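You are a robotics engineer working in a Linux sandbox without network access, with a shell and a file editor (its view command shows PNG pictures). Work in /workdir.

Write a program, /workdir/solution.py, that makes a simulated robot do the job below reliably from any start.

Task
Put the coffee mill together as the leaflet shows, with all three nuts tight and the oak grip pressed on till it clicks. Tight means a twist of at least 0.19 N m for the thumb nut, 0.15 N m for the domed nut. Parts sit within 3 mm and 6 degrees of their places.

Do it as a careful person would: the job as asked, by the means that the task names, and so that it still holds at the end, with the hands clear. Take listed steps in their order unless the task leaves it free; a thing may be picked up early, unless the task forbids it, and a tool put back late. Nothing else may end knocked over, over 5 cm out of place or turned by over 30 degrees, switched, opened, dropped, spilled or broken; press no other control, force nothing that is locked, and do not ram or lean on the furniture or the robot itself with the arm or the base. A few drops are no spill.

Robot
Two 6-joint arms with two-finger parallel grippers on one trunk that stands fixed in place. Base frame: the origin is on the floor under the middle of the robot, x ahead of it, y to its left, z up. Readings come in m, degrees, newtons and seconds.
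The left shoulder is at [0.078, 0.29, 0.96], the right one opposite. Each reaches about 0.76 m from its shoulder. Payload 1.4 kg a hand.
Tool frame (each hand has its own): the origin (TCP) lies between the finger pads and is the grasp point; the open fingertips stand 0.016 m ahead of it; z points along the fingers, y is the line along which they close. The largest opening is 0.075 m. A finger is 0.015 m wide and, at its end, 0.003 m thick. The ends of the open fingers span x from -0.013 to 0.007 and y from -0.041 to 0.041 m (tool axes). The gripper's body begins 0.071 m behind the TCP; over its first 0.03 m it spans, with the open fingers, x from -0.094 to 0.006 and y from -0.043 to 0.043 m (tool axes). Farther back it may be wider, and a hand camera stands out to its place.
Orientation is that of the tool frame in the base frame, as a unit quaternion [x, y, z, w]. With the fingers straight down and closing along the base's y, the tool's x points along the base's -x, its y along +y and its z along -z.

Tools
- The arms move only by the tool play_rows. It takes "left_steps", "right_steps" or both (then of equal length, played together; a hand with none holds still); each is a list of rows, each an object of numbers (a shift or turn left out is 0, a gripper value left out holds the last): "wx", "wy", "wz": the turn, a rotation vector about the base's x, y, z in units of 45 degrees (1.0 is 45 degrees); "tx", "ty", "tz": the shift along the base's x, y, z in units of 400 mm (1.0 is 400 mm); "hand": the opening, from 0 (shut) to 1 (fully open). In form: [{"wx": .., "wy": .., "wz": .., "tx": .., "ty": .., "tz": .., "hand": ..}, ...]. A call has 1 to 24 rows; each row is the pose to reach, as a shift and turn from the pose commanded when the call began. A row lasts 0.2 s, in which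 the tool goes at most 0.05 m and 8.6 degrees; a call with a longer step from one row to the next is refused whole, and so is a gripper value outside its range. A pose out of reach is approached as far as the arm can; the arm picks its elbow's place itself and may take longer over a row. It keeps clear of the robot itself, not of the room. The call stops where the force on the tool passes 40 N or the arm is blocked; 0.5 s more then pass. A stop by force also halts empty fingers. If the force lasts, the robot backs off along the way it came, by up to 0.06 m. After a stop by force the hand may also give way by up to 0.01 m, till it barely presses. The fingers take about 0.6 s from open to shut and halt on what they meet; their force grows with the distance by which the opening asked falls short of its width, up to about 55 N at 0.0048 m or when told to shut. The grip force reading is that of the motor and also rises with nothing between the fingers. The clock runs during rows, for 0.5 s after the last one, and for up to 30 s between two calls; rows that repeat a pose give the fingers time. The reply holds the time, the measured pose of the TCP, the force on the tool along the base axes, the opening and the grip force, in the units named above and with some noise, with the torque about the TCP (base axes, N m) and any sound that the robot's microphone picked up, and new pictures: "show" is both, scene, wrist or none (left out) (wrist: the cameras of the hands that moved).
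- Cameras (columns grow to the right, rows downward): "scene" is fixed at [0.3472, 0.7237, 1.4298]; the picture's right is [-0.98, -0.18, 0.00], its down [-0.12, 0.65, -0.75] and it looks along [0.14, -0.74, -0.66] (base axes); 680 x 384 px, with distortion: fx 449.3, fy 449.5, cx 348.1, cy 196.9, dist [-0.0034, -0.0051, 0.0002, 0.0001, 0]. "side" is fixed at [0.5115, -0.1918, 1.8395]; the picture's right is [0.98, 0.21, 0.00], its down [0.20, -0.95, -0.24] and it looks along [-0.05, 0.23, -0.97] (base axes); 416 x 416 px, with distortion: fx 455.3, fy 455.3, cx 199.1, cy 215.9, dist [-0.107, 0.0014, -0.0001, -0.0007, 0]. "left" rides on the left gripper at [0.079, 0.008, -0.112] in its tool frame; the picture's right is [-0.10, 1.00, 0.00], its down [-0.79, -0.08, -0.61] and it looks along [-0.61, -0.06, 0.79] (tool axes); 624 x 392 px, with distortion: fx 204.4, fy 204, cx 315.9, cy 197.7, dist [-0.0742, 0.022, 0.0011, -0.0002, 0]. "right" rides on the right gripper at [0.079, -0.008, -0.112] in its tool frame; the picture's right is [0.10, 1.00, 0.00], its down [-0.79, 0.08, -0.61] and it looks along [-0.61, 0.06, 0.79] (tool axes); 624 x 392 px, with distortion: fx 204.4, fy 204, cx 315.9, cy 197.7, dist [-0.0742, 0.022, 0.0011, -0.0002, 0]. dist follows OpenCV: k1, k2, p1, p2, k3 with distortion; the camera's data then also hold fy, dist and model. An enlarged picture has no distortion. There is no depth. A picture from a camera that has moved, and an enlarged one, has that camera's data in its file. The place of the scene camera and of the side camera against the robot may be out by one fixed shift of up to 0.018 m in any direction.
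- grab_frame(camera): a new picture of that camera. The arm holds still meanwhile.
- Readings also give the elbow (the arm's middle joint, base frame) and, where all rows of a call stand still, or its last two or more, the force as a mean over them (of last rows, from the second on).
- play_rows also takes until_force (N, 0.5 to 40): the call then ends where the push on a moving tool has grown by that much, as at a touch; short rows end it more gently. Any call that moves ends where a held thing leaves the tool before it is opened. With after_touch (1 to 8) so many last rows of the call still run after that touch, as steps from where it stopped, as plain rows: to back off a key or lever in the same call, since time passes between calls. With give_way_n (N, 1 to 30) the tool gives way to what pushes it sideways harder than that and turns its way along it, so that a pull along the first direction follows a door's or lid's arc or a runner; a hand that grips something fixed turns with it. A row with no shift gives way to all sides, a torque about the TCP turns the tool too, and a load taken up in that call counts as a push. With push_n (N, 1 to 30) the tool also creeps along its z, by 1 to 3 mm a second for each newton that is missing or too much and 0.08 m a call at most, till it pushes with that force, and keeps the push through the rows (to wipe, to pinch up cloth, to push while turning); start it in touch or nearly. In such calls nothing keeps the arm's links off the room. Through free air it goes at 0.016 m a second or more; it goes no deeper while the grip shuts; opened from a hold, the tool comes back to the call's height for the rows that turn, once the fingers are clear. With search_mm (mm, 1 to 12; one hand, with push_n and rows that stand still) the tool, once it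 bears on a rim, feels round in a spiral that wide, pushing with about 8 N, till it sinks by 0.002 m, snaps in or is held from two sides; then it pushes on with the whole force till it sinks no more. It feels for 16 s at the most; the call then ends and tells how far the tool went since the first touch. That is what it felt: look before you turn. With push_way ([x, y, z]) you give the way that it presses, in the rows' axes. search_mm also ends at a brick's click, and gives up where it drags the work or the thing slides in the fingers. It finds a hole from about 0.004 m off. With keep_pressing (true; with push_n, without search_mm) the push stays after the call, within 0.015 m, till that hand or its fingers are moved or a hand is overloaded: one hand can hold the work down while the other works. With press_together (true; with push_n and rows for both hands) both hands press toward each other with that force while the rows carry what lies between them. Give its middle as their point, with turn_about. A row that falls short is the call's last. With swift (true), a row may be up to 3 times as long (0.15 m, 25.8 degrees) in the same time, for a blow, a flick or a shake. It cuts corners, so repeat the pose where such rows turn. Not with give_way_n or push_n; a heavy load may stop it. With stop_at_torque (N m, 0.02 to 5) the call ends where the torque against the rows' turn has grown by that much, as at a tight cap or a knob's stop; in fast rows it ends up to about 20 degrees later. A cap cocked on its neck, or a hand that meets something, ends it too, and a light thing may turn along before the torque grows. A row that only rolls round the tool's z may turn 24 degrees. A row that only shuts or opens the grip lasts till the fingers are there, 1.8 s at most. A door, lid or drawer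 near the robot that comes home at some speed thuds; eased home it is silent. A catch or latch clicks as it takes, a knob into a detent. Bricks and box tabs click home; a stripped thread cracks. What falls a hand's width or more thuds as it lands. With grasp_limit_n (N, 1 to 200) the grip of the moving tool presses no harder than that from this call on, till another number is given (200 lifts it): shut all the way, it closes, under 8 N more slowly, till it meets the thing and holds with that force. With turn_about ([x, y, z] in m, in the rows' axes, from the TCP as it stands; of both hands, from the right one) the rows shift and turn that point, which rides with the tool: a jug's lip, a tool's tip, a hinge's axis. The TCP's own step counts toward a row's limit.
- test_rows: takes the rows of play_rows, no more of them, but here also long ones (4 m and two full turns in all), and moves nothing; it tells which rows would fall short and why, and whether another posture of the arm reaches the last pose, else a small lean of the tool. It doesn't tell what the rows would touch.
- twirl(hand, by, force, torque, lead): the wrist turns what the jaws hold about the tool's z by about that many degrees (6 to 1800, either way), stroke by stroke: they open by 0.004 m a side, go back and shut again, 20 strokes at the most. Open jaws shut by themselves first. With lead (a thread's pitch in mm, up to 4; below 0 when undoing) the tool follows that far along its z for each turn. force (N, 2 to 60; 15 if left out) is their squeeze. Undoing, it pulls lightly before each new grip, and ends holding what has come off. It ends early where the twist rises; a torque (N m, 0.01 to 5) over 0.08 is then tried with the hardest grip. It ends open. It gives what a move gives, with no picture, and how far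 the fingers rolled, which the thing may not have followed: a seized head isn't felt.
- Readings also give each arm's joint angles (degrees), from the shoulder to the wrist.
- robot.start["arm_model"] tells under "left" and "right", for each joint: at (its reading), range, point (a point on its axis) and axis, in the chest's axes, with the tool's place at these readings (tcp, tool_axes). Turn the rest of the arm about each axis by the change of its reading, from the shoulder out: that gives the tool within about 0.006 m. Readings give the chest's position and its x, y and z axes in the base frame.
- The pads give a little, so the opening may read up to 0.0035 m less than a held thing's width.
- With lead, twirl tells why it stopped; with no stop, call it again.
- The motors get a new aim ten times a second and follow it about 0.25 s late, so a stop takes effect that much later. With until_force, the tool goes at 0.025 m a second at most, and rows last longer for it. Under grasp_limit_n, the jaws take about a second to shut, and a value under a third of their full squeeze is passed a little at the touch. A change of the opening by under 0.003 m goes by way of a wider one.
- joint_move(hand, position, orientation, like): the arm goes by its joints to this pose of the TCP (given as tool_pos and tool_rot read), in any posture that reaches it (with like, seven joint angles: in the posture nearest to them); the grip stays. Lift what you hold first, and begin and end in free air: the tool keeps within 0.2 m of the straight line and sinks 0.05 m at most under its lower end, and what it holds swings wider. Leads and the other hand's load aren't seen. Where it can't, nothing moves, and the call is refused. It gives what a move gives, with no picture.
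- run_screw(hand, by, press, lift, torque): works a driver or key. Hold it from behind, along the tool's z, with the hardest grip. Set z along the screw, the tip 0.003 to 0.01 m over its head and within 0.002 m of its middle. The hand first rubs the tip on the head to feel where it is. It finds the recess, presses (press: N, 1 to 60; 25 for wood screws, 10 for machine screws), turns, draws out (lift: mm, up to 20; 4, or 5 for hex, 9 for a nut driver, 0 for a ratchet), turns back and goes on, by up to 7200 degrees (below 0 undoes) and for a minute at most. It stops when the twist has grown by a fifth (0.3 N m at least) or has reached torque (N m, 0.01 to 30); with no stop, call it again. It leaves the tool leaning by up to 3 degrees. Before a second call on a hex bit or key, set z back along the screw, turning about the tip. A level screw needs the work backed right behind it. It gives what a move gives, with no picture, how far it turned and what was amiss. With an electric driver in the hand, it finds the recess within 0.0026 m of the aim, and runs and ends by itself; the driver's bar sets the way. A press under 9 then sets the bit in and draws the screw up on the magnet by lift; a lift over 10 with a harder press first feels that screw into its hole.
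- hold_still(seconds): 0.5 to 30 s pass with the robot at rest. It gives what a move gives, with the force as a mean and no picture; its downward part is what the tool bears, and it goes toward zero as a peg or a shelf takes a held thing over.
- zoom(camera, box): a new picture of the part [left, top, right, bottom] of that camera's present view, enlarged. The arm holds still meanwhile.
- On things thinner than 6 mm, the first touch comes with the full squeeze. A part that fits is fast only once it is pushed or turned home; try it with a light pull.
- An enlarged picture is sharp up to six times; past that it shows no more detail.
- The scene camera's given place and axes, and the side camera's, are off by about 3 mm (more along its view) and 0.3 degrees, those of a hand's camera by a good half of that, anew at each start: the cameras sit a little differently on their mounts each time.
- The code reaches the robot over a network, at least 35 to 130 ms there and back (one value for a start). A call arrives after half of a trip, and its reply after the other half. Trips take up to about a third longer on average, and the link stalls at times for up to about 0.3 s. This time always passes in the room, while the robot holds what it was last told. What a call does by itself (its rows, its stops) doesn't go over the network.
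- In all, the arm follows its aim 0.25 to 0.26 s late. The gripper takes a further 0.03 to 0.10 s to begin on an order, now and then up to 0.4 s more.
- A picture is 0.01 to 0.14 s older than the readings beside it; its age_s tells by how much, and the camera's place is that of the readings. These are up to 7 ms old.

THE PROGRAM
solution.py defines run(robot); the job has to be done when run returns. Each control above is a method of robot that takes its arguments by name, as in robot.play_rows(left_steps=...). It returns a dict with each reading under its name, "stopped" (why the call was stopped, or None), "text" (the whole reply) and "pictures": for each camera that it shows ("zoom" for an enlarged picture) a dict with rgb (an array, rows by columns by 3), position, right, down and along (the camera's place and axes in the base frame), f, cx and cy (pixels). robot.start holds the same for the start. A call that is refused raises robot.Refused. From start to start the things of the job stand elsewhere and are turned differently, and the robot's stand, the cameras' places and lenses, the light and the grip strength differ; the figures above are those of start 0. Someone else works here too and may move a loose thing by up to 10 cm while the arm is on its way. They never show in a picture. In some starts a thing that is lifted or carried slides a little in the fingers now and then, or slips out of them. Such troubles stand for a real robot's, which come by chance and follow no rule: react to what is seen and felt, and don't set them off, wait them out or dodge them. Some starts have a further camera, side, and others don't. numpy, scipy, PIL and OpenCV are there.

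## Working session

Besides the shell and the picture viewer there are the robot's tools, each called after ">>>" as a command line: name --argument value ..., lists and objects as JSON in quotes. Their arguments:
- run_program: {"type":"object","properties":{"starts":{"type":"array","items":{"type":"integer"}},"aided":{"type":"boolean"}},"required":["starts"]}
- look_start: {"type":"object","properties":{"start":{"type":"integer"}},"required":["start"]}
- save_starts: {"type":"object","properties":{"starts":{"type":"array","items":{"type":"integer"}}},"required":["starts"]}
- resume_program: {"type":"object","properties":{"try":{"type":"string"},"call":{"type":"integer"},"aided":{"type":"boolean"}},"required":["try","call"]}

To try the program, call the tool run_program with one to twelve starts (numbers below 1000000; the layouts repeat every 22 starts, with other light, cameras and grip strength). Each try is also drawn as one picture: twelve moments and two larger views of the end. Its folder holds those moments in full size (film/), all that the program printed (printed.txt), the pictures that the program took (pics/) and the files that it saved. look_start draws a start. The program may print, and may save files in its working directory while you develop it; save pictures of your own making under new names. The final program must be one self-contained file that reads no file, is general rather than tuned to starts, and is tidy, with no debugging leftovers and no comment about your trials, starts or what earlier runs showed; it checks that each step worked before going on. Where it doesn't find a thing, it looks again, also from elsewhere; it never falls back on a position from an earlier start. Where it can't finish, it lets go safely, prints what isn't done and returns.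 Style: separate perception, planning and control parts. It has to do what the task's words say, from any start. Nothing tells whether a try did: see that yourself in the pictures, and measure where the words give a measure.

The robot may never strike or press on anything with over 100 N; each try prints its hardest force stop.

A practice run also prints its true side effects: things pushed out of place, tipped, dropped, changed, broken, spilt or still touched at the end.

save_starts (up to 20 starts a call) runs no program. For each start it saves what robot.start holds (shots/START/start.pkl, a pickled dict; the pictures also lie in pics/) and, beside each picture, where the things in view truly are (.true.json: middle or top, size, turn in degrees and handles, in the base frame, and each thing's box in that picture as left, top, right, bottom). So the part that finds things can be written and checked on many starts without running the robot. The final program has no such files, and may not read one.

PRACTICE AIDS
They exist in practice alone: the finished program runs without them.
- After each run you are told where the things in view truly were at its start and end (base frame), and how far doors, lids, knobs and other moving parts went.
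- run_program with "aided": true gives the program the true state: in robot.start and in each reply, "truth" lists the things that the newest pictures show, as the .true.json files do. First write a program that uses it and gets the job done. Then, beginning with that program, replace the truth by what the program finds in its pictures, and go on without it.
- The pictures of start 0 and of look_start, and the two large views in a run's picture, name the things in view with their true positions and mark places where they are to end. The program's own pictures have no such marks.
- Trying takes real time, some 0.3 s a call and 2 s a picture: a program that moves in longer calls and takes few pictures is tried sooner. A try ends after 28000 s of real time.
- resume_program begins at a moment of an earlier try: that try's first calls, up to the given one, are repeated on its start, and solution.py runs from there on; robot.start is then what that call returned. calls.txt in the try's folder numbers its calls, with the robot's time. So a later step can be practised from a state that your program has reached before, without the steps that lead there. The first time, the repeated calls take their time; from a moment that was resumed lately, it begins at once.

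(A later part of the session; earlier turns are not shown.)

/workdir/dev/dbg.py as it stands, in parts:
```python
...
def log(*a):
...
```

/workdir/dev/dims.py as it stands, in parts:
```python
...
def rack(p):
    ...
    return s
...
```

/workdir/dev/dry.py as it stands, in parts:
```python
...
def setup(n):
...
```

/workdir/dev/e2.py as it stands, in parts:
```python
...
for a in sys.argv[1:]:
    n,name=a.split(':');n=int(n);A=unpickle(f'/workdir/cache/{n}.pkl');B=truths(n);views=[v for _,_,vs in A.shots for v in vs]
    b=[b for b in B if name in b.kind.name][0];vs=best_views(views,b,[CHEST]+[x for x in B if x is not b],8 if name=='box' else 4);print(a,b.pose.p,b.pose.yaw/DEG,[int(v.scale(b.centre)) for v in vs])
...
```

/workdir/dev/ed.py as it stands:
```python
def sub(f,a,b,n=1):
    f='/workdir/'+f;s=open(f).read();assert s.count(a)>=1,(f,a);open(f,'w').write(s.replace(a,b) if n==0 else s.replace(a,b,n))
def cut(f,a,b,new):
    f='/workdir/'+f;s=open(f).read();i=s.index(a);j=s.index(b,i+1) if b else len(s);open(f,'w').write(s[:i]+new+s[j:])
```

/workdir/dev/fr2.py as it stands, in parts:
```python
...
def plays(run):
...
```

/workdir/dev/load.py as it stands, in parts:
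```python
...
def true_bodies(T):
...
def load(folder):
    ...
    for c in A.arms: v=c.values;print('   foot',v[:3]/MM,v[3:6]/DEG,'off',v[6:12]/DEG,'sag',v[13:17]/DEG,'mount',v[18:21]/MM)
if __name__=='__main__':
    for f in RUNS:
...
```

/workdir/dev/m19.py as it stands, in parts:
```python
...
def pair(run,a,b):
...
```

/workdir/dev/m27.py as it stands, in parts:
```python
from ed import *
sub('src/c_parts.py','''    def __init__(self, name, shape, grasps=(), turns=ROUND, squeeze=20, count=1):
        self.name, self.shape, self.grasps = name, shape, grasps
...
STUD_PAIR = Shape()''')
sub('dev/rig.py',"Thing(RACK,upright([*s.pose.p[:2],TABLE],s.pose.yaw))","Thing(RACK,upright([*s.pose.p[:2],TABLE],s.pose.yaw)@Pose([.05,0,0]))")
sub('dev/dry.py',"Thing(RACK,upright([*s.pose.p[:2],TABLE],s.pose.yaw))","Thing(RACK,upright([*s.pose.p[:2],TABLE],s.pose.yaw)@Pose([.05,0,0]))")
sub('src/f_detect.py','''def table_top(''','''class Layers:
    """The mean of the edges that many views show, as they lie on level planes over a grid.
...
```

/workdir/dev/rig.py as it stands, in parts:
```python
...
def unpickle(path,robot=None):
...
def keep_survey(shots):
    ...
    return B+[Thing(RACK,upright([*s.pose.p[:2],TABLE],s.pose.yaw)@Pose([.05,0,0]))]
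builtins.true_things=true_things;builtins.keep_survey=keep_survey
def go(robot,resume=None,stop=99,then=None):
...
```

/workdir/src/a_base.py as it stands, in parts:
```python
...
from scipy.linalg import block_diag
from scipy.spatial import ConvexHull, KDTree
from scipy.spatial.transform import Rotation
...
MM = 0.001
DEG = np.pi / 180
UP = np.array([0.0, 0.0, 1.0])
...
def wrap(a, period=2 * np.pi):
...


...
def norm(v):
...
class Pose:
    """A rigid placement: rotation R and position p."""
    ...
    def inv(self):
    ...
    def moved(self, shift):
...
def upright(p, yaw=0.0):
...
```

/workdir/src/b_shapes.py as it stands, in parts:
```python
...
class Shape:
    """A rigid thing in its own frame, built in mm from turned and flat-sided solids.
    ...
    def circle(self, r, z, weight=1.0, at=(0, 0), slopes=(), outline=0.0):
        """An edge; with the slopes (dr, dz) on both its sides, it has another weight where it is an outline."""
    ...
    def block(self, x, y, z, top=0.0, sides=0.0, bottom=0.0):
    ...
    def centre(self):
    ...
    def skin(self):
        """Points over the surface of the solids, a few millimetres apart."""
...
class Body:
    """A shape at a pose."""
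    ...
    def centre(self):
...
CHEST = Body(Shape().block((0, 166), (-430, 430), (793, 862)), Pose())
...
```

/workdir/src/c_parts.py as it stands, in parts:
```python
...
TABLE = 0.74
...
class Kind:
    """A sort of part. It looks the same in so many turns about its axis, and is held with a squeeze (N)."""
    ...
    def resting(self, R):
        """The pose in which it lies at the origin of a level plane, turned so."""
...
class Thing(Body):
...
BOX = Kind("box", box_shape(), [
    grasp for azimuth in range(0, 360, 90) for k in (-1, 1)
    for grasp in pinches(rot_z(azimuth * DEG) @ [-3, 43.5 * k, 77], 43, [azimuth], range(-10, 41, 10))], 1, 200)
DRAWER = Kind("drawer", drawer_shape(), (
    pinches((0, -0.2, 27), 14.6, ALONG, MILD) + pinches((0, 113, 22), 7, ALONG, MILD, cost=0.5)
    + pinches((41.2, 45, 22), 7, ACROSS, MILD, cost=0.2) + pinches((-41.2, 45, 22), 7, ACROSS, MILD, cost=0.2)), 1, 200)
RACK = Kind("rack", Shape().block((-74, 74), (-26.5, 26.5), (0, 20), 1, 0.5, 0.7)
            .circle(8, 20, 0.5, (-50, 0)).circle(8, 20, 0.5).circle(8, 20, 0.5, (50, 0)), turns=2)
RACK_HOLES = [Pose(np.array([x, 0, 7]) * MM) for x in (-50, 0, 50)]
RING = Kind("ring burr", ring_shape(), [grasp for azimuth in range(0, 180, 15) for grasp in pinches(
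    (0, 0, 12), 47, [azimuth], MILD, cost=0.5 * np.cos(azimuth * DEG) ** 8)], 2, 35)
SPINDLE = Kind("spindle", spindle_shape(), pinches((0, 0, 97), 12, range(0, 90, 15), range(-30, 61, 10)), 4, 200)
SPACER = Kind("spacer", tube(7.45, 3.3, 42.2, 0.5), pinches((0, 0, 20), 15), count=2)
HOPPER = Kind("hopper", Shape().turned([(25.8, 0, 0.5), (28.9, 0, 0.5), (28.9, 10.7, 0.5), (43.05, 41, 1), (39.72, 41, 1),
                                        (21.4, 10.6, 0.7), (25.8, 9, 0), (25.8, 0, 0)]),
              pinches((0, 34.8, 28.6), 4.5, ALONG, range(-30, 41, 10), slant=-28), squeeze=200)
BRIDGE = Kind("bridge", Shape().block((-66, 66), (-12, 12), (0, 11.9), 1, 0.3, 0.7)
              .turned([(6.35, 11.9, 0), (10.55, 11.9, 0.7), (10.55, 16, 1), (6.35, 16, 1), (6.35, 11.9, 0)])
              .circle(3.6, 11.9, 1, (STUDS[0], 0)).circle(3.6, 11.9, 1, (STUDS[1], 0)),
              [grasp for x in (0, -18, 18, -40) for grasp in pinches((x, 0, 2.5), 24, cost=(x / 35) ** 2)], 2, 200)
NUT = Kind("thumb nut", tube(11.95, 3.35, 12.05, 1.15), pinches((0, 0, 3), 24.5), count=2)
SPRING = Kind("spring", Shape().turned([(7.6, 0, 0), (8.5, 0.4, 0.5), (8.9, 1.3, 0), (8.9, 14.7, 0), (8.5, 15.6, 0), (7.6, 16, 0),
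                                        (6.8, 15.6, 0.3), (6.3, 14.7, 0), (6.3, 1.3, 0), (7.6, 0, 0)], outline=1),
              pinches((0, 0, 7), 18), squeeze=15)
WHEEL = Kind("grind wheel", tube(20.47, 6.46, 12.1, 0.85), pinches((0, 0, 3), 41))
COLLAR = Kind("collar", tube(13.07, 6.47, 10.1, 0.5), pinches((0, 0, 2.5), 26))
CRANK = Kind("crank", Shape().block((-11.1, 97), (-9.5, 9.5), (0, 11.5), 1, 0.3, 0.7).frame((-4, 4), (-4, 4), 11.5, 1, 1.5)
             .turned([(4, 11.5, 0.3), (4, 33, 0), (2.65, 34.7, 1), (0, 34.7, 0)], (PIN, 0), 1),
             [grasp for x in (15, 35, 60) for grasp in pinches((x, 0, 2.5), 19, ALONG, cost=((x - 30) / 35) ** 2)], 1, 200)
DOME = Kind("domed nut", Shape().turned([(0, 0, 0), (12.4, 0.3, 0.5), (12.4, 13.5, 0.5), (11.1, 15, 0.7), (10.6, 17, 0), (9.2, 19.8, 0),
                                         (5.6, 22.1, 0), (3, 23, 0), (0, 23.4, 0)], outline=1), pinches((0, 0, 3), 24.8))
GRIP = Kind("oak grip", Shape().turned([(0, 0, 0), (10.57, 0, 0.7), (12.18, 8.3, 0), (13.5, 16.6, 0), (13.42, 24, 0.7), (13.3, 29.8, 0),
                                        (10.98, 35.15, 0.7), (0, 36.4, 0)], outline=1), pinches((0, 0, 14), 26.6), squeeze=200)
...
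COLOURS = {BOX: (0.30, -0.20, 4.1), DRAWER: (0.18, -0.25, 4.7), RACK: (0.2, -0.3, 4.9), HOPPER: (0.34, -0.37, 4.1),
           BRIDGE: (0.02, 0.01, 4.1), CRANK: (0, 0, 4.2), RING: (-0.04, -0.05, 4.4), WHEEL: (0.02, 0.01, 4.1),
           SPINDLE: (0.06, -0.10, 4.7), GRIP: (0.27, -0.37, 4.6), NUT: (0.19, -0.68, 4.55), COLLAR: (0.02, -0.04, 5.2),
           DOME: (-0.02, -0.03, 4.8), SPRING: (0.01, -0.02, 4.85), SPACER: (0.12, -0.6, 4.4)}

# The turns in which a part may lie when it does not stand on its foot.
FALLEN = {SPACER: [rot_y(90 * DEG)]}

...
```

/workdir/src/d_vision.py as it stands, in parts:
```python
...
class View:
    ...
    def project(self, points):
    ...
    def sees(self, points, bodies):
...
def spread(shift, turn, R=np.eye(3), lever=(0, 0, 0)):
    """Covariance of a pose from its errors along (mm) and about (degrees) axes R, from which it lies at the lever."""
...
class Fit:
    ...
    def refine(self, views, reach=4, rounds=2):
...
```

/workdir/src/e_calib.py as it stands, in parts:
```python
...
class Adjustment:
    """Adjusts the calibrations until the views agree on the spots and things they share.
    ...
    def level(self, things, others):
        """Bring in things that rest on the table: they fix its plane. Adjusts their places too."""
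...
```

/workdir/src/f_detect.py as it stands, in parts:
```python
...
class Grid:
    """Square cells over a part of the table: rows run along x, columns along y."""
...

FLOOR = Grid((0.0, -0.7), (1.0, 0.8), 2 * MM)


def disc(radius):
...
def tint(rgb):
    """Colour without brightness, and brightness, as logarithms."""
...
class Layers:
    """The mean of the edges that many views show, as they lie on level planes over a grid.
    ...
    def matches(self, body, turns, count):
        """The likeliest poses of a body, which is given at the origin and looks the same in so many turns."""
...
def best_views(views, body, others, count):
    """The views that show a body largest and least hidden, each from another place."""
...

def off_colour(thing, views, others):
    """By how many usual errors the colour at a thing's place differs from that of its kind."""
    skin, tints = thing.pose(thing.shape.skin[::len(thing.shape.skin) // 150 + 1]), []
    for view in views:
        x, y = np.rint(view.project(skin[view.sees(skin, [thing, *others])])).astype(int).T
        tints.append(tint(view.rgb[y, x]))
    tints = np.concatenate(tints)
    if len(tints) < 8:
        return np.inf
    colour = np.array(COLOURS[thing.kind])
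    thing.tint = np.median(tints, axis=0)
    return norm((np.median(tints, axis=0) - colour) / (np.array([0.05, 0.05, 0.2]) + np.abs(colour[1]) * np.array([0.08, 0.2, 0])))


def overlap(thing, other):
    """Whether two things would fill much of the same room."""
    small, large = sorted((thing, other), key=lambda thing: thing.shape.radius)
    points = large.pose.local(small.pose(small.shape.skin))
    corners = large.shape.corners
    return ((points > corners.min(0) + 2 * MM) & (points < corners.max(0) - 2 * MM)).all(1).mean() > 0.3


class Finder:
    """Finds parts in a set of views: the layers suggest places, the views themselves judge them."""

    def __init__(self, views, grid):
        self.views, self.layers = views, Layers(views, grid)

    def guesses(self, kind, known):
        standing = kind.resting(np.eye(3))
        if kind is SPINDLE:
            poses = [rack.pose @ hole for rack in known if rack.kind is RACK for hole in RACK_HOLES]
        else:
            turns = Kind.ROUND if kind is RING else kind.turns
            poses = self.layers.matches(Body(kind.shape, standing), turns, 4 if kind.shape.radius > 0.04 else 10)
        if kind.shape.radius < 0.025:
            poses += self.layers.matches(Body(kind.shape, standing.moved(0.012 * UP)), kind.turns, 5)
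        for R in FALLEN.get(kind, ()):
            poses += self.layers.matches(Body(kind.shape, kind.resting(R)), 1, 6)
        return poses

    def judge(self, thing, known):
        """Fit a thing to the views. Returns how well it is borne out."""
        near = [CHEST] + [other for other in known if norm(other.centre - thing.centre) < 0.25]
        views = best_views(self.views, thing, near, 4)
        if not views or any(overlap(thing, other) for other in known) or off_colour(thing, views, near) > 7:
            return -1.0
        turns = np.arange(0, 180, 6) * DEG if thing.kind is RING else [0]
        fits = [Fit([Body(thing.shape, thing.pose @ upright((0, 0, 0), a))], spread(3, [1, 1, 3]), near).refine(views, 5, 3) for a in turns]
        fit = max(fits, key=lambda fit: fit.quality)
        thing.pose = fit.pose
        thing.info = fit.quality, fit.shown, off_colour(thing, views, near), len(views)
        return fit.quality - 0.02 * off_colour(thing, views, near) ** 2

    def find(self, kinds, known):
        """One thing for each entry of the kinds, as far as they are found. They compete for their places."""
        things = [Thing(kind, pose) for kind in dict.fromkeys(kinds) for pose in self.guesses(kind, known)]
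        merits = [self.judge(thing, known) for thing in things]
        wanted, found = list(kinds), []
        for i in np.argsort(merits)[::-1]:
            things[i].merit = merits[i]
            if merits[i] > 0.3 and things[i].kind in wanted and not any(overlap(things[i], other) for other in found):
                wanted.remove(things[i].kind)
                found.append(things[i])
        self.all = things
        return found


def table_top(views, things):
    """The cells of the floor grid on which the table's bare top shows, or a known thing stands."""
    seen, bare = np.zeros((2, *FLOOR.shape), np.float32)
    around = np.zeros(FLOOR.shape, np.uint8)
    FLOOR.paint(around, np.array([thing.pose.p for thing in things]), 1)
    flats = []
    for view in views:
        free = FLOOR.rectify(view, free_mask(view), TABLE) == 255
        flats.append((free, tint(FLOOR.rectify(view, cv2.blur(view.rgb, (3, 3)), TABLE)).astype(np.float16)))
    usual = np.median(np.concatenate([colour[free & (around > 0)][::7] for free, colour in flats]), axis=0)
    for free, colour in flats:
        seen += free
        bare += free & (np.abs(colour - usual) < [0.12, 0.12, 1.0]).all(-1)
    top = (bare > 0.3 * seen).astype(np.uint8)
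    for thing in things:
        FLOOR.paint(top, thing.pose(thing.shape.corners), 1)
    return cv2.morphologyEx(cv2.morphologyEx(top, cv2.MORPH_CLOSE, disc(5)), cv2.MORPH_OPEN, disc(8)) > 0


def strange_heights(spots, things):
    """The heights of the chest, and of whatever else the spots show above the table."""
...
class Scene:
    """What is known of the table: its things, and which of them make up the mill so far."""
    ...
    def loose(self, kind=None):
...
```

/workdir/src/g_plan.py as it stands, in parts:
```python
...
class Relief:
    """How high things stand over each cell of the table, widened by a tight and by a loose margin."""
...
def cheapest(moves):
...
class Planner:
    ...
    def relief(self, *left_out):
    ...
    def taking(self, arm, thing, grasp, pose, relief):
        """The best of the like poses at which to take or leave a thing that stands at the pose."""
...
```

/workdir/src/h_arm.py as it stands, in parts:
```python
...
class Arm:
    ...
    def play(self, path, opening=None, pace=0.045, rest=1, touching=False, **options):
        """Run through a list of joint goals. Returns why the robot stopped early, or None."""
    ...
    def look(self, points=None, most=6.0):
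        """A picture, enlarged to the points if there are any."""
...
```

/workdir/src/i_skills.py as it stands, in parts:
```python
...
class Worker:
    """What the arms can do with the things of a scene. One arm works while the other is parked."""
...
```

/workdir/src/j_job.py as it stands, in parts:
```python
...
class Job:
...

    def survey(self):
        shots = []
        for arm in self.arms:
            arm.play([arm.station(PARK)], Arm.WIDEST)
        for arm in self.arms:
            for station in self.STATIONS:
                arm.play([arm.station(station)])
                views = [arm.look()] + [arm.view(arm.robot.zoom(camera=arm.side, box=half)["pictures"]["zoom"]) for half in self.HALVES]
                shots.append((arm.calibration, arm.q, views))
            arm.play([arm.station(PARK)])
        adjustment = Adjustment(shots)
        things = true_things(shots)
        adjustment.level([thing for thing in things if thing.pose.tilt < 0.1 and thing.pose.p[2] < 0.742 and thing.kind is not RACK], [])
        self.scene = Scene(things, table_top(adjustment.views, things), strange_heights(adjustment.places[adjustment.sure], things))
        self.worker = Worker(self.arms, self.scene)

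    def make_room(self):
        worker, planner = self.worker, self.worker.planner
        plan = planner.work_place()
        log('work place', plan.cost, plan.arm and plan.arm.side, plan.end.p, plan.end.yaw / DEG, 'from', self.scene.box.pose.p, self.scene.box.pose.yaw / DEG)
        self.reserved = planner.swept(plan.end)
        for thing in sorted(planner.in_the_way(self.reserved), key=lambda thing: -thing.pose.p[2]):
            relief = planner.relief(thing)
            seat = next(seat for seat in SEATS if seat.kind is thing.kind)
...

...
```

```bash
cd /workdir/dev; cat > m28.py <<'E'
from ed import *
sub('src/a_base.py','from scipy.spatial import ConvexHull','from scipy.optimize import linear_sum_assignment\nfrom scipy.spatial import ConvexHull')
sub('src/c_parts.py','''
# The turns in which''','''
# Points on the brass plate and the brass knob, which tell the front from the back.
BRASS = (0.2, -0.6, 4.55)
FRONTS = {BOX: np.array([*product(range(-22, 23, 4), [-66], (71, 78))]) * MM,
          DRAWER: np.array([(8.8 * np.sin(a), y, 22 + 8.8 * np.cos(a)) for a in (-0.8, -0.4, 0, 0.4, 0.8) for y in (-18, -21, -24)]) * MM}

# The turns in which''')
cut('src/f_detect.py','def off_colour(','def overlap(','''def off_colour(points, colour, views, bodies):
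    """By how many usual errors the colour at some points differs from a tint. Hidden points tell nothing."""
    tints = []
    for view in views:
        x, y = np.rint(view.project(points[view.sees(points, bodies)])).astype(int).T
        tints.append(tint(view.rgb[y, x]))
    tints = np.concatenate(tints)
    usual = np.array([0.055, 0.05, 0.22]) + abs(colour[1]) * np.array([0.08, 0.15, 0])
    return norm((np.median(tints, axis=0) - colour) / usual) if len(tints) > 8 else 1.5


''')
cut('src/f_detect.py','class Finder:','def table_top(','''class Finder:
    """Finds parts in a set of views: the layers suggest places, the views themselves judge them.

    The doubt (mm) is that of the table's height as the views see it."""

    def __init__(self, views, grid, doubt):
        self.views, self.layers, self.doubt = views, Layers(views, grid), doubt

    def guesses(self, kind, known):
        standing = kind.resting(np.eye(3))
        if kind is SPINDLE:
            poses = [rack.pose @ hole for rack in known if rack.kind is RACK for hole in RACK_HOLES]
        else:
            poses = self.layers.matches(Body(kind.shape, standing), Kind.ROUND if kind is RING else kind.turns, 3 if kind is BOX else 12)
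        if kind.shape.radius < 0.025:
            poses += self.layers.matches(Body(kind.shape, standing.moved(0.012 * UP)), kind.turns, 5)
        for R in FALLEN.get(kind, ()):
            poses += self.layers.matches(Body(kind.shape, kind.resting(R)), 1, 6)
        return poses

    def judge(self, thing, known):
        """Fit a thing to the views, also in the turns that are easily mistaken. Returns how well it is borne out."""
        kind, shape = thing.kind, thing.shape
        if any(overlap(thing, other) for other in known):
            return 0.0
        near = [CHEST] + [other for other in known if norm(other.centre - thing.centre) < 0.25]
        views = best_views(self.views, thing, near, 10 if kind is BOX else 4)

        def colour_cost(pose):
            bodies = [Body(shape, pose), *near]
            cost = off_colour(pose(shape.skin[::len(shape.skin) // 150 + 1]), COLOURS[kind], views, bodies) ** 2
            return 0.015 * (cost + (off_colour(pose(FRONTS[kind]), BRASS, views, bodies) ** 2 if kind in FRONTS else 0))

        def rated(pose):
            fit = Fit([Body(shape, pose)], spread([3, 3, self.doubt], [1.5, 1.5, 4]), near).refine(views, 5, 3)
            return fit.merit - colour_cost(fit.pose), fit.pose

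        if not views or colour_cost(thing.pose) > 0.5 + 0.5 * (kind in FRONTS):
            return 0.0
        merit, thing.pose = rated(thing.pose)
        if merit > 0.4 or kind in FRONTS:
            middle = Pose(shape.centre)
            turns = {BOX: (90, 180, 270), RING: range(12, 180, 12), CRANK: (180,)}.get(kind, ())
            merit, thing.pose = max([(merit, thing.pose)] + [
                rated(thing.pose @ middle @ upright((0, 0, 0), a * DEG) @ middle.inv()) for a in turns], key=lambda pair: pair[0])
        return merit

    def find(self, kinds, known):
        """A thing for each entry of the kinds, as far as they are found. They compete for their places."""
        things = [Thing(kind, pose) for kind in dict.fromkeys(kinds) for pose in self.guesses(kind, known)]
        merits = [self.judge(thing, known) for thing in things]
        for thing, merit in zip(things, merits): thing.merit = merit
        self.all = things
        places, worth, claims = [], np.zeros((len(kinds), len(things))), {}
        for i in np.argsort(merits)[::-1][:np.sum(np.array(merits) > 0.3)]:
            place = next((k for k, first in enumerate(places) if overlap(things[i], first)), len(places))
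            places += things[i:i + 1] * (place == len(places))
            for slot, kind in enumerate(kinds):
                if kind is things[i].kind and not worth[slot, place]:
                    worth[slot, place], claims[slot, place] = merits[i], things[i]
        return [claims[pair] for pair in zip(*linear_sum_assignment(-worth ** 2)) if pair in claims]

    def find_all(self, kinds, known=()):
        """The same, from the large kinds to the small ones, which then know what hides them."""
        found = []
        for group in ((BOX,), (DRAWER, RACK, HOPPER), (BRIDGE, CRANK, SPINDLE), (RING, WHEEL, GRIP, NUT, COLLAR, DOME, SPRING, SPACER)):
            found += self.find([kind for kind in kinds if kind in group], [*known, *found])
        return found


''')
E
python m28.py; cat > e1.py <<'E'
from rig import *
from load import *
builtins.log=lambda *a:None
def truths(n):
    B=true_bodies(truth.things(n));s=[b for b in B if b.kind is SPINDLE][0]
    return B+[Thing(RACK,upright([*s.pose.p[:2],TABLE],s.pose.yaw)@Pose([.05,0,0]))]
def report(F,found,kinds,B):
    for k in dict.fromkeys(kinds):
        T=[b for b in B if b.kind is k];d=lambda t:min(norm(t.centre-b.centre) for b in T)
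        mine=[t for t in found if t.kind is k];rest=sorted([t for t in F.all if t.kind is k and d(t)>.012 and not any(overlap(t,o) for o in found if o.kind is not k)],key=lambda t:-t.merit)[:1]
        ok=len(mine)==len(T) and all(d(t)<.009 for t in mine)
        if k in(BOX,DRAWER,CRANK,BRIDGE,RING,RACK) and mine: dy=wrap(mine[0].pose.yaw-T[0].pose.yaw,2*np.pi/k.turns)/DEG;ok&=abs(dy)<6
        else: dy=0
        f=lambda t:'m%.2f d%.1f z%.1f'%(t.merit,d(t)/MM,(t.pose.p[2]-TABLE)/MM)
        if not ok or V or (rest and rest[0].merit>min(t.merit for t in mine)-.15) or min(t.merit for t in mine)<.45:
            print('  ','ok ' if ok else 'BAD',k.name,' | '.join(map(f,mine)),'dy%.0f'%dy,'|| rival',*[f(t)+str(t.centre[:2]) for t in rest],'' if ok else ['true']+[f(t) for t in F.all if t.kind is k and d(t)<.012])
V='-v' in sys.argv
G=Grid((.1,-.62),(.88,.62),1.5*MM)
if __name__=='__main__':
  for n in [int(a) for a in sys.argv[1:] if a!='-v']:
    A=unpickle(f'/workdir/cache/{n}.pkl');B=truths(n);views=[v for _,_,vs in A.shots for v in vs]
    t0=time.process_time();print('==',n,n%22)
    found=Finder(views,G,5).find_all([BOX,DRAWER,HOPPER,BRIDGE,CRANK,WHEEL,COLLAR,NUT,NUT]);t1=time.process_time()
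    for t in found: t.pose=upright([*t.pose.p[:2],TABLE],t.pose.yaw)
    A.level(found,[]);t2=time.process_time();F=Finder(views,G,1.5);known=[]
    for kinds in ([BOX],[DRAWER,RACK,HOPPER],[BRIDGE,CRANK,SPINDLE],[RING,WHEEL,GRIP,NUT,NUT,COLLAR,DOME,SPRING,SPACER,SPACER]):
        f=F.find(kinds,known);report(F,f,kinds,B);known+=f
    print('   cpu %.1f %.1f %.1f'%(t1-t0,t2-t1,time.process_time()-t2),len(found))
E
(python e1.py 0 1 2 3 4 9 12 13 > /tmp/a.txt 2>&1 & python e1.py 18 19 20 137 139 141 142 10 > /tmp/b.txt 2>&1; wait); cat /tmp/a.txt /tmp/b.txt | cut -c1-260
```

```text
== 0 0
   cpu 11.9 2.7 21.8 9
== 1 1
   cpu 10.3 2.2 19.5 9
== 2 2
   ok  rack m0.60 d4.1 z3.6 dy0 || rival m0.45 d693.7 z-3.8[0.64 0.5 ] 
   cpu 10.9 2.1 20.5 9
== 3 3
   cpu 10.9 2.4 20.3 9
== 4 4
   cpu 10.8 2.6 21.7 9
== 9 9
   ok  rack m0.65 d3.0 z2.0 dy1 || rival m0.53 d50.9 z2.9[ 0.61 -0.18] 
   cpu 11.4 2.2 22.3 9
== 12 12
   cpu 10.0 2.4 20.1 9
== 13 13
   cpu 11.0 2.3 21.0 9
== 18 18
   cpu 10.7 2.4 19.6 9
== 19 19
   ok  rack m0.56 d3.8 z1.9 dy1 || rival m0.42 d53.7 z2.7[0.66 0.03] 
   ok  spring m0.80 d2.8 z-0.7 dy0 || rival m0.68 d597.0 z0.9[0.5  0.54] 
   cpu 9.8 2.1 18.7 9
== 20 20
   cpu 10.1 2.4 19.2 9
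== 137 5
   cpu 10.2 2.0 20.1 9
== 139 7
   cpu 10.9 2.0 21.6 9
== 141 9
   cpu 9.9 2.0 20.7 9
== 142 10
   BAD box m0.66 d5.7 z0.5 dy-179 || rival m-0.13 d269.4 z1.0[0.37 0.28] ['true', 'm0.66 d5.7 z0.5']
   cpu 11.2 2.1 21.9 9
== 10 10
   BAD box m0.65 d5.6 z0.4 dy-179 || rival m-0.41 d263.8 z-0.2[0.37 0.28] ['true', 'm0.65 d5.6 z0.4']
   ok  spring m0.62 d4.7 z-0.6 dy0 || rival m0.49 d546.1 z0.1[0.81 0.27] 
   cpu 11.1 2.0 21.2 9
```

```bash
cd /workdir/dev; python - <<'E'
from e1 import *
d=[];e=[]
for n in range(22):
    B=truths(n);box=[b for b in B if b.kind is BOX][0];big=[b for b in B if b.shape.radius>.04]
    d.append(max(norm((b.centre-box.centre)[:2]) for b in B));e.append(max(min(norm((b.centre-o.centre)[:2]) for o in big if o is not b) for b in B))
print(np.array(d),np.array(e))
for n in (10,142,1,0):
    A=unpickle(f'/workdir/cache/{n}.pkl');B=truths(n);views=[v for _,_,vs in A.shots for v in vs];b=[b for b in B if b.kind is BOX][0]
    A.level([b for b in B if b.pose.tilt<.1 and b.pose.p[2]<.742 and b.kind is not RACK],[])
    vs=best_views(views,b,[CHEST],10)
    for a in (0,90,180,270):
        f=Fit([Body(b.shape,b.pose@upright((0,0,0),a*DEG))],spread([3,3,1.5],[1.5,1.5,4]),[CHEST]).refine(vs,5,3);p=f.pose(FRONTS[BOX])
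        print(n,a,'%.2f %.2f'%(f.quality,f.merit),off_colour(p,BRASS,vs,f.bodies),[int(v.sees(p,f.bodies).sum()) for v in vs],off_colour(p,BRASS,views,f.bodies))
E
```

```text
[0.35 0.37 0.34 0.4  0.32 0.39 0.31 0.36 0.4  0.31 0.35 0.34 0.41 0.31 0.32 0.31 0.39 0.35 0.37 0.34 0.34 0.33] [0.21 0.25 0.24 0.24 0.22 0.26 0.21 0.3  0.23 0.24 0.17 0.16 0.22 0.19 0.27 0.21 0.21 0.23 0.19 0.2  0.2  0.24]
10 0 0.75 0.75 1.249646620207896 [24, 24, 24, 24, 24, 24, 24, 24, 0, 24] 1.2413112810408289
10 90 0.47 0.47 4.405717082378681 [24, 24, 0, 24, 0, 24, 0, 0, 0, 0] 4.374494497998368
10 180 0.69 0.69 1.5 [0, 0, 0, 0, 0, 0, 0, 0, 0, 0] 1.5
10 270 0.46 0.46 4.784293214773981 [0, 0, 24, 0, 0, 0, 24, 24, 24, 24] 4.597580506718469
142 0 0.77 0.77 1.212876868809558 [24, 24, 24, 24, 24, 24, 24, 24, 24, 0] 1.0471927539085244
142 90 0.49 0.49 4.195897359022184 [24, 24, 0, 24, 0, 24, 0, 0, 0, 0] 4.131089048789435
142 180 0.71 0.71 1.5 [0, 0, 0, 0, 0, 0, 0, 0, 0, 0] 1.5
142 270 0.48 0.48 4.366824527157416 [0, 0, 24, 0, 0, 0, 24, 24, 24, 24] 4.38058888445855
1 0 0.75 0.75 1.5 [0, 0, 0, 0, 0, 0, 0, 0, 0, 0] 1.5
1 90 0.56 0.56 3.239528762041079 [0, 0, 0, 0, 0, 0, 0, 24, 0, 0] 3.369420360402053
1 180 0.65 0.65 3.490778859774461 [24, 24, 24, 24, 24, 24, 22, 24, 24, 24] 3.585047280498993
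1 270 0.52 0.52 3.596114120520923 [24, 24, 24, 0, 24, 24, 24, 0, 10, 0] 3.677102196102114
0 0 0.81 0.81 1.2061440147221685 [24, 24, 24, 24, 24, 24, 24, 12, 24, 24] 1.0724098765499388
0 90 0.52 0.52 5.082903667147439 [24, 24, 24, 24, 24, 0, 0, 0, 24, 0] 5.171748302593785
0 180 0.75 0.75 1.5 [0, 0, 0, 0, 0, 0, 0, 0, 0, 0] 1.5
0 270 0.53 0.53 3.951610937210561 [0, 0, 0, 0, 0, 0, 24, 24, 0, 24] 3.9435523832103496
```

```bash
cd /workdir; grep -h "grip:" runs/02[2-9]*/log.txt runs/03[0-2]*/log.txt | cut -c1-130 | head -30; grep -h "MOVE\|CLEAR" runs/02[1-9]*/log.txt runs/03[0-2]*/log.txt | cut -c1-60 | head -30; python - <<'E'
import pickle,glob
f=open(glob.glob('/workdir/runs/032*')[0]+'/plays.pkl','rb');x=pickle.load(f);print(x[2]['text'])
E
```

```text
92   grip: t91 short [-0.4 -0.3  0.1 -0.  -0.  -0.1] F [ 2. -0.  0.] open 6.6  
108   grip: t114 short [0.3 1.2 0.3 0.1 0.1 0.1] F [-0.  0. -0.] open 24.0  
126   grip: t140 short [ 0.3 -3.3 -0.9 -0.4  0.3 -0.4] F [ 0.  2. -0.] open 40.2  
141   grip: t166 short [ 0.5  0.1 -0.2  0.  -0.1  0.1] F [ 0. -2.  0.] open 14.4  
168   grip: t200 short [-1.4  0.6  0.1  0.3  0.2  0.1] F [ 0. -0.  0.] open 45.2  
200   grip: t244 short [ 0.5  0.8 -0.4 -0.1 -0.1 -0. ] F [-1.  0.  0.] open 11.0  
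235   grip: t289 short [-0.3  1.5 -1.5  0.1  0.1  0. ] F [0. 0. 0.] open 14.4  
266   grip: t321 short [-0.5  0.3  0.1 -0.1  0.1  0.1] F [-2.  0. -0.] open 14.2  
302   grip: t371 short [ 0.6  1.2 -0.2  0.1 -0.3  0.3] F [-2. -1. -0.] open 4.8  
141   grip: t167 short [-0.3  0.2  0.4 -0.2  0.1  0. ] F [-0.  0.  6.] open 14.4  
177   grip: t208 short [ 0.8 -0.3  0.6  0.1 -0.3 -0. ] F [ 0. -1.  1.] open 45.2  
179   grip: t210 short [ 1.1  0.9  0.7  0.  -0.4 -0. ] F [-0.  0. -0.] open 45.2  
225   grip: t259 short [-0.5 -0.2  0.1  0.1  0.2  0. ] F [-1.  2.  2.] open 11.0  
277   grip: t313 short [1.1 2.4 0.9 0.2 0.2 0.1] F [-0.  1.  1.] open 14.0  
324   grip: t362 short [ 0.7 -0.1 -0.8  0.1 -0.2 -0. ] F [1. 0. 0.] open 14.2  
355   grip: t402 short [-0.5 -0.3 -0.2  0.1  0.2 -0.1] F [ 0. -0. -0.] open 4.4  
395   grip: t447 short [-0.9 -1.5 -0.8 -0.2  0.3 -0.1] F [1. 0. 0.] open 23.6  
397   grip: t450 short [-0.2 -1.   0.1 -0.2  0.2 -0.1] F [ 0. -0.  2.] open 23.6  
442   grip: t501 short [ 0.   1.1 -1.2  0.  -0.2 -0. ] F [ 0. -0. -2.] open 23.6  
473   grip: t536 short [-1.5 -0.8  0.2  0.   0.  -0. ] F [1. 1. 0.] open 24.4  
740   grip: t961 short [-1.   1.6  0.   0.1  0.1  0.2] F [ 0.  0. -0.] open 17.0  
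780   grip: t1010 short [-0.5 -1.1 -0.1 -0.1  0.2 -0.1] F [-1.  0.  0.] open 41.2  
812   grip: t1052 short [ 0.8 -0.6  3.2 -0.1  0.1  0.2] F [-1.  1.  0.] open 26.0  
839   grip: t1088 short [-0.4 -0.7 -0.4 -0.   0.1  0.2] F [-0.  0.  0.] open 18.4  
839   grip: t1088 short [-0.4 -0.2 -0.5  0.   0.1  0. ] F [ 1. -0.  1.] open 18.4  
856   grip: t1114 short [ 0.  -0.2 -0.1 -0.  -0.1 -0. ] F [-1.  0. -0.] open 18.4  
886   grip: t1152 short [-1.1 -0.2 -0.1 -0.   0.3 -0. ] F [-1. -2.  0.] open 24.4  
1095   grip: t1502 short [-0.  -0.5  0.2 -0.   0.1 -0.3] F [ 1. -1.  1.] open 25.6  
1113   grip: t1532 short [-0.5 -0.5 -0.2 -0.   0.1  0.1] F [-1.  0.  0.] open 25.6  
84 CLEAR drawer 1.36 left [0.36 0.46 0.74]
99 CLEAR thumb nut 0.04 left [ 0.32 -0.03  0.74]
126 MOVE drawer True 0.82 left [0.37 0.45 0.75] lean 0.16
84 CLEAR drawer 1.36 left [0.36 0.46 0.74]
101 CLEAR thumb nut 0.04 left [ 0.32 -0.03  0.74]
132 MOVE drawer True 0.82 left [0.36 0.46 0.74] lean 0.09
162 MOVE ring burr True 3.26 left [0.29 0.42 0.74] lean 50.2
193 MOVE spindle True 1.51 left [0.65 0.05 0.75] lean 50.15
227 MOVE spacer True 1.91 left [ 0.42 -0.06  0.74] lean 20.0
259 MOVE spacer True 1.67 right [ 0.48 -0.16  0.74] lean 10.
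293 MOVE hopper True 0.51 left [0.4  0.3  0.74] lean 27.99
132 MOVE drawer True 0.82 left [0.36 0.46 0.74] lean 0.09
171 MOVE ring burr True 1.06 left [0.29 0.42 0.74] lean 0.25
171 MOVE ring burr True 1.56 left [0.29 0.42 0.74] lean 0.25
217 MOVE spindle True 1.50 left [0.65 0.05 0.75] lean 49.81
268 MOVE spacer True 1.86 left [ 0.42 -0.06  0.74] lean 20.1
315 MOVE spacer True 1.69 right [ 0.48 -0.16  0.74] lean 10.
348 MOVE hopper True 0.51 left [0.4  0.3  0.74] lean 27.89
388 MOVE bridge True 2.31 right [ 0.59 -0.12  0.74] lean 30.
388 MOVE bridge True 2.31 right [ 0.59 -0.12  0.74] lean 30.
433 MOVE thumb nut True 0.08 left [ 0.34 -0.07  0.74] lean 1
466 MOVE thumb nut True 0.97 left [ 0.32 -0.03  0.74] lean 0
733 MOVE spring True 1.86 right [ 0.48 -0.04  0.74] lean 20.
773 MOVE grind wheel True 0.26 right [ 0.44 -0.14  0.74] lea
803 MOVE collar True 1.95 left [0.58 0.13 0.74] lean 19.87
832 MOVE crank False 0.90 left [0.52 0.04 0.74] lean 30.00
    log('MOVE', seat.kind.name, seats, move.cost, move.arm.s
832 MOVE crank False 0.90 left [0.52 0.04 0.74] lean 30.00
849 MOVE crank True 0.36 left [0.41 0.33 0.74] lean 10.24
879 MOVE domed nut True 0.27 right [ 0.5  -0.21  0.74] lean 
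t: 1490.6
left_tool_pos: [0.2871, 0.0902, 0.9899]
left_tool_rot: [-0.479, 0.877, 0.026, -0.012]
left_force: [-1.0, -1.4, -0.8]
left_ft_torque: [0.0, -0.06, 0.03]
left_opening: 0.0358
left_grip_force: 0.0
left_joint angles: [34.7, 10.1, 0.0, 91.3, 81.9, 90.2, 92.0]
left_elbow: [0.1149, 0.2621, 1.2199]
right_tool_pos: [0.2648, -0.4473, 1.069]
right_tool_rot: [0.3, 0.944, -0.034, 0.132]
right_force: [0.8, 0.2, -1.1]
right_ft_torque: [0.0, 0.0, -0.03]
right_opening: 0.0
right_grip_force: 43.8
right_joint angles: [-36.3, -5.6, 0.0, 88.6, 81.4, 88.8, -0.9]
right_elbow: [0.0549, -0.2971, 1.223]
right joints allow a turn about the tool's z of: [130.0, -120.0]
chest position: [-0.0001, -0.0001, 0.9601]
chest axes: [[1.0, 0.0, 0.0], [0.0, 1.0, 0.0], [0.0, 0.0, 1.0]]
```

```bash
cd /workdir/dev; cat > m29.py <<'E'
from ed import *
sub('src/c_parts.py','''RACK = Kind("rack", Shape().block((-74, 74), (-26.5, 26.5), (0, 20), 1, 0.5, 0.7)
            .circle(8, 20, 0.5, (-50, 0)).circle(8, 20, 0.5).circle(8, 20, 0.5, (50, 0)), turns=2)''','''RACK = Kind("rack", Shape().block((-74, 74), (-26.5, 26.5), (0, 22), 1, 0.5, 0.7)
            .circle(8, 22, 0.5, (-50, 0)).circle(8, 22, 0.5).circle(8, 22, 0.5, (50, 0)), turns=2)''')
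sub('src/f_detect.py','if len(tints) > 8 else 1.5','if len(tints) > 8 else 2.5')
sub('src/f_detect.py','middle = Pose(shape.centre)','middle = Pose(shape.centre * (kind is CRANK))')
E
python m29.py; (python e1.py 10 142 1 > /tmp/a.txt 2>&1 & python dry.py 0 1 2 3 4 9 10 12 13 18 19 20 > /tmp/b.txt 2>&1; wait); cat /tmp/a.txt; grep -v "^HOVER\|True" /tmp/b.txt | cut -c1-200
```

```text
== 10 10
   ok  spring m0.62 d4.7 z-0.6 dy0 || rival m0.49 d546.1 z0.1[0.81 0.27] 
   cpu 11.1 2.1 20.2 9
== 142 10
   cpu 10.7 1.9 19.1 9
== 1 1
   ok  domed nut m0.72 d2.9 z-0.1 dy0 || rival m0.58 d325.6 z-1.2[ 0.61 -0.13] 
   cpu 10.0 2.3 19.3 9
== layout 0
work place 5.27 left [0.42 0.18 0.74] -94.00 from [0.53 0.12 0.74] -94.00
CLEAR drawer 1.00 left [0.38 0.31 0.74]
CLEAR ring burr 1.69 left [ 0.35 -0.01  0.74]
CLEAR crank 0.53 left [0.39 0.48 0.74]
BRACE 0.12 [0.37 0.11 0.93] [ 0.58  0.78 -0.24] [-0.15 -0.19 -0.97] [81.57 -8.43]
cpu 22 sim 565
== layout 1
work place 4.36 left [0.32 0.15 0.74] 95.00 from [0.54 0.18 0.74] 95.00
CLEAR spring 0.05 left [0.35 0.02 0.74]
CLEAR domed nut 0.10 left [0.37 0.48 0.74]
BRACE 0.13 [0.34 0.06 0.93] [-0.17  0.96 -0.24] [-0.83 -0.27 -0.49] [  70.02 -129.98]
cpu 18 sim 545
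== layout 2
work place 5.01 left [0.32 0.06 0.74] 86.00 from [0.49 0.05 0.74] 11.00
CLEAR spring 0.09 left [0.4  0.4  0.74]
CLEAR crank 0.90 left [0.31 0.51 0.74]
  File "/workdir/dev/dry.py", line 37, in <module>
    try: job.run()
         ~~~~~~~^^
  File "/workdir/src/j_job.py", line 72, in run
    step()
    ~~~~^^
  File "/workdir/src/j_job.py", line 70, in <lambda>
    steps = [self.survey, self.make_room] + [lambda seat=seat: self.fit(seat) for seat in SEATS]
                                                               ~~~~~~~~^^^^^^
  File "/workdir/src/j_job.py", line 54, in fit
    log('MOVE', seat.kind.name, seats, move.cost, move.arm.side, move.start.p, 'lean', np.arccos(-(move.end @ move.grasp.tool).R[2, 2]) / DEG)
                                                  ^^^^^^^^^^^^^
AttributeError: 'NoneType' object has no attribute 'side'

cpu 31 sim 173
== layout 3
work place 4.15 left [0.42 0.21 0.74] -65.00 from [0.39 0.2  0.74] -50.00
CLEAR domed nut 0.09 left [0.32 0.05 0.74]
  File "/workdir/dev/dry.py", line 37, in <module>
    try: job.run()
         ~~~~~~~^^
  File "/workdir/src/j_job.py", line 72, in run
    step()
    ~~~~^^
  File "/workdir/src/j_job.py", line 70, in <lambda>
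    steps = [self.survey, self.make_room] + [lambda seat=seat: self.fit(seat) for seat in SEATS]
                                                               ~~~~~~~~^^^^^^
  File "/workdir/src/j_job.py", line 54, in fit
    log('MOVE', seat.kind.name, seats, move.cost, move.arm.side, move.start.p, 'lean', np.arccos(-(move.end @ move.grasp.tool).R[2, 2]) / DEG)
                                                  ^^^^^^^^^^^^^
AttributeError: 'NoneType' object has no attribute 'side'

cpu 19 sim 191
== layout 4
work place 3.47 left [0.4  0.15 0.74] -89.00 from [0.45 0.14 0.74] -89.00
CLEAR drawer 1.28 left [0.38 0.3  0.74]
  File "/workdir/dev/dry.py", line 37, in <module>
    try: job.run()
         ~~~~~~~^^
  File "/workdir/src/j_job.py", line 72, in run
    step()
    ~~~~^^
  File "/workdir/src/j_job.py", line 70, in <lambda>
    steps = [self.survey, self.make_room] + [lambda seat=seat: self.fit(seat) for seat in SEATS]
                                                               ~~~~~~~~^^^^^^
  File "/workdir/src/j_job.py", line 54, in fit
    log('MOVE', seat.kind.name, seats, move.cost, move.arm.side, move.start.p, 'lean', np.arccos(-(move.end @ move.grasp.tool).R[2, 2]) / DEG)
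                                                  ^^^^^^^^^^^^^
AttributeError: 'NoneType' object has no attribute 'side'

cpu 15 sim 268
== layout 9
work place 5.46 left [0.4  0.12 0.74] -131.00 from [0.51 0.06 0.74] -86.00
CLEAR drawer 0.99 left [0.36 0.49 0.74]
CLEAR crank 0.65 right [ 0.3  -0.09  0.74]
CLEAR oak grip 0.18 left [0.42 0.31 0.74]
  File "/workdir/dev/dry.py", line 37, in <module>
    try: job.run()
         ~~~~~~~^^
  File "/workdir/src/j_job.py", line 72, in run
    step()
    ~~~~^^
  File "/workdir/src/j_job.py", line 70, in <lambda>
    steps = [self.survey, self.make_room] + [lambda seat=seat: self.fit(seat) for seat in SEATS]
                                                               ~~~~~~~~^^^^^^
  File "/workdir/src/j_job.py", line 54, in fit
    log('MOVE', seat.kind.name, seats, move.cost, move.arm.side, move.start.p, 'lean', np.arccos(-(move.end @ move.grasp.tool).R[2, 2]) / DEG)
                                                  ^^^^^^^^^^^^^
AttributeError: 'NoneType' object has no attribute 'side'

cpu 26 sim 117
== layout 10
Traceback (most recent call last):
  File "/workdir/dev/dry.py", line 37, in <module>
    try: job.run()
         ~~~~~~~^^
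  File "/workdir/src/j_job.py", line 72, in run
    step()
    ~~~~^^
  File "/workdir/src/j_job.py", line 34, in make_room
    log('work place', plan.cost, plan.arm and plan.arm.side, plan.end.p, plan.end.yaw / DEG, 'from', self.scene.box.pose.p, self.scene.box.pose.yaw / DEG)
                                                             ^^^^^^^^^^
AttributeError: 'NoneType' object has no attribute 'p'

cpu 2 sim 0
== layout 12
work place 4.47 left [0.4  0.24 0.74] 122.00 from [0.46 0.16 0.74] 137.00
CLEAR ring burr 1.81 left [0.35 0.44 0.74]
  File "/workdir/dev/dry.py", line 37, in <module>
    try: job.run()
         ~~~~~~~^^
  File "/workdir/src/j_job.py", line 72, in run
    step()
    ~~~~^^
  File "/workdir/src/j_job.py", line 70, in <lambda>
    steps = [self.survey, self.make_room] + [lambda seat=seat: self.fit(seat) for seat in SEATS]
                                                               ~~~~~~~~^^^^^^
  File "/workdir/src/j_job.py", line 54, in fit
    log('MOVE', seat.kind.name, seats, move.cost, move.arm.side, move.start.p, 'lean', np.arccos(-(move.end @ move.grasp.tool).R[2, 2]) / DEG)
                                                  ^^^^^^^^^^^^^
AttributeError: 'NoneType' object has no attribute 'side'

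cpu 31 sim 150
== layout 13
work place 4.23 right [0.32 0.06 0.74] -14.00 from [0.42 0.17 0.74] -44.00
CLEAR spring 0.22 left [0.42 0.39 0.74]
CLEAR crank 0.45 left [0.41 0.48 0.74]
BRACE 0.13 [0.24 0.04 0.93] [ 0.94  0.24 -0.24] [ 0.09 -0.87 -0.49] [  57.29 -142.71]
cpu 21 sim 557
== layout 18
work place 5.46 left [0.4  0.15 0.74] -130.00 from [0.56 0.07 0.74] -100.00
CLEAR drawer 0.96 left [0.38 0.46 0.74]
CLEAR oak grip 0.18 left [0.32 0.05 0.74]
CLEAR thumb nut 0.07 left [0.43 0.29 0.74]
  File "/workdir/dev/dry.py", line 37, in <module>
    try: job.run()
         ~~~~~~~^^
  File "/workdir/src/j_job.py", line 72, in run
    step()
    ~~~~^^
  File "/workdir/src/j_job.py", line 70, in <lambda>
    steps = [self.survey, self.make_room] + [lambda seat=seat: self.fit(seat) for seat in SEATS]
                                                               ~~~~~~~~^^^^^^
  File "/workdir/src/j_job.py", line 54, in fit
    log('MOVE', seat.kind.name, seats, move.cost, move.arm.side, move.start.p, 'lean', np.arccos(-(move.end @ move.grasp.tool).R[2, 2]) / DEG)
                                                  ^^^^^^^^^^^^^
AttributeError: 'NoneType' object has no attribute 'side'

cpu 5 sim 102
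== layout 19
work place 4.96 left [0.38 0.18 0.74] -136.00 from [0.44 0.16 0.74] -46.00
CLEAR drawer 1.08 left [0.28 0.45 0.74]
  File "/workdir/dev/dry.py", line 37, in <module>
    try: job.run()
         ~~~~~~~^^
  File "/workdir/src/j_job.py", line 72, in run
    step()
    ~~~~^^
  File "/workdir/src/j_job.py", line 70, in <lambda>
    steps = [self.survey, self.make_room] + [lambda seat=seat: self.fit(seat) for seat in SEATS]
                                                               ~~~~~~~~^^^^^^
  File "/workdir/src/j_job.py", line 54, in fit
    log('MOVE', seat.kind.name, seats, move.cost, move.arm.side, move.start.p, 'lean', np.arccos(-(move.end @ move.grasp.tool).R[2, 2]) / DEG)
                                                  ^^^^^^^^^^^^^
AttributeError: 'NoneType' object has no attribute 'side'

cpu 24 sim 151
== layout 20
work place 4.42 right [0.32 0.12 0.74] -167.00 from [0.42 0.11 0.74] 133.00
CLEAR drawer 1.37 left [0.36 0.46 0.74]
CLEAR thumb nut 0.03 left [ 0.27 -0.01  0.74]
MOVE crank False 0.89 left [0.52 0.04 0.74] lean 30.00
BRACE 0.13 [0.33 0.03 0.93] [-0.14  0.96 -0.24] [-0.84 -0.24 -0.49] [  65.3 -134.7]
cpu 10 sim 561
```

```bash
cd /workdir/dev; cat > dg.py <<'E'
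from dry import *
builtins.log=lambda *a:None
import g_plan
for n in map(int,sys.argv[1:]):
    job=setup(n);sc=job.scene;pl=job.worker.planner;out=[]
    empty=Relief(sc,[]);empty.tight[:]=TABLE;empty.loose[:]=TABLE;st=Relief(sc,[])
    for t in sc.loose():
        if t.kind is RACK: continue
        c=[cheapest(pl.taking(a,t,g,t.pose,r) for a in job.arms for g in t.kind.grasps).cost for r in (empty,st,pl.relief(t))]
        if c[2]>3: out.append('%s d%.3f %s [%.1f %.1f %.1f]'%(t.kind.name,min(norm((t.pose.p-a.model.base)[:2]) for a in job.arms),t.pose.p[:2],*c))
    print(n,'; '.join(out))
E
python dg.py $(seq 0 21)
```

```text
0 grind wheel d0.651 [0.66 0.04] [0.4 0.4 inf]
1 
2 bridge d0.657 [ 0.7  -0.17] [inf inf inf]; spacer d0.702 [0.7  0.01] [inf inf inf]
3 bridge d0.735 [0.78 0.16] [inf inf inf]
4 thumb nut d0.743 [0.76 0.06] [inf inf inf]
5 bridge d0.702 [ 0.71 -0.04] [inf inf inf]
6 
7 
8 collar d0.673 [ 0.68 -0.05] [0.5 0.5 inf]; oak grip d0.638 [ 0.63 -0.02] [0.4 0.4 inf]
9 ring burr d0.623 [0.64 0.08] [inf inf inf]
10 spacer d0.598 [ 0.65 -0.21] [inf inf inf]; thumb nut d0.641 [ 0.65 -0.06] [0.4 0.4 inf]
11 spring d0.636 [ 0.63 -0.02] [0.3 0.3 inf]
12 spacer d0.733 [0.75 0.05] [inf inf inf]
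13 
14 
15 ring burr d0.619 [0.67 0.18] [inf inf inf]; oak grip d0.602 [0.62 0.07] [0.3 0.3 inf]
16 
17 
18 ring burr d0.620 [0.68 0.23] [inf inf inf]; spacer d0.676 [0.7  0.08] [0.5 0.5 inf]; thumb nut d0.722 [0.72 0.01] [inf inf inf]
19 bridge d0.580 [ 0.57 -0.02] [0.3 0.3 inf]; spacer d0.689 [0.7  0.05] [1.1 1.1 inf]
20 crank d0.523 [0.52 0.04] [0.2 0.2 inf]
21 
```

```bash
cd /workdir/dev; cat > m30.py <<'E'
from ed import *
cut('src/j_job.py','    def survey(self):','    def make_room','''    def survey(self):
        shots = []
        for arm in self.arms:
            arm.play([arm.station(PARK)], Arm.WIDEST)
        for arm in self.arms:
            for station in self.STATIONS:
                arm.play([arm.station(station)])
                views = [arm.look()] + [arm.view(arm.robot.zoom(camera=arm.side, box=half)["pictures"]["zoom"]) for half in self.HALVES]
                shots.append((arm.calibration, arm.q, views))
            arm.play([arm.station(PARK)])
        keep_survey(shots)
        adjustment = Adjustment(shots)
        views = [view for _, _, group in shots for view in group]
        things = Finder(views, BENCH, 5).find_all([BOX, DRAWER, HOPPER, BRIDGE, CRANK, WHEEL, COLLAR, NUT, NUT])
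        for thing in things:
            thing.pose = upright([*thing.pose.p[:2], TABLE], thing.pose.yaw)
        adjustment.level(things, [])
        things = Finder(views, BENCH, 1.5).find_all([kind for kind in KINDS for _ in range(kind.count)])
        compare(things)
        self.scene = Scene(things, table_top(adjustment.views, things), strange_heights(adjustment.places[adjustment.sure], things))
        self.worker = Worker(self.arms, self.scene)

''')
sub('src/f_detect.py','''FLOOR = Grid((0.0, -0.7), (1.0, 0.8), 2 * MM)
''','''FLOOR = Grid((0.0, -0.7), (1.0, 0.8), 2 * MM)
BENCH = Grid((0.1, -0.62), (0.88, 0.62), 1.5 * MM)
''')
sub('dev/rig.py','''builtins.true_things=true_things;''','''def compare(things):
    B=true_bodies(truth.things(int(os.getcwd().split('start')[-1])));bad=[]
    for b in B:
        t=min([t for t in things if t.kind is b.kind],key=lambda t:norm(t.centre-b.centre),default=None)
        if t is None or norm(t.centre-b.centre)>.01 or (b.kind.turns<3 and abs(wrap(t.pose.yaw-b.pose.yaw,2*np.pi/b.kind.turns))>.1): bad.append((b.kind.name,t and t.centre,b.centre))
    log('FOUND',len(things),'min merit',min(t.merit for t in things),'BAD',bad)
builtins.compare=compare
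builtins.true_things=true_things;''')
E
python m30.py; cat ../solution.py
```

```text
import sys; sys.path[:0]=['/workdir/dev','/workdir/src']
from rig import *
def run(robot): go(robot,None,stop=1)
```

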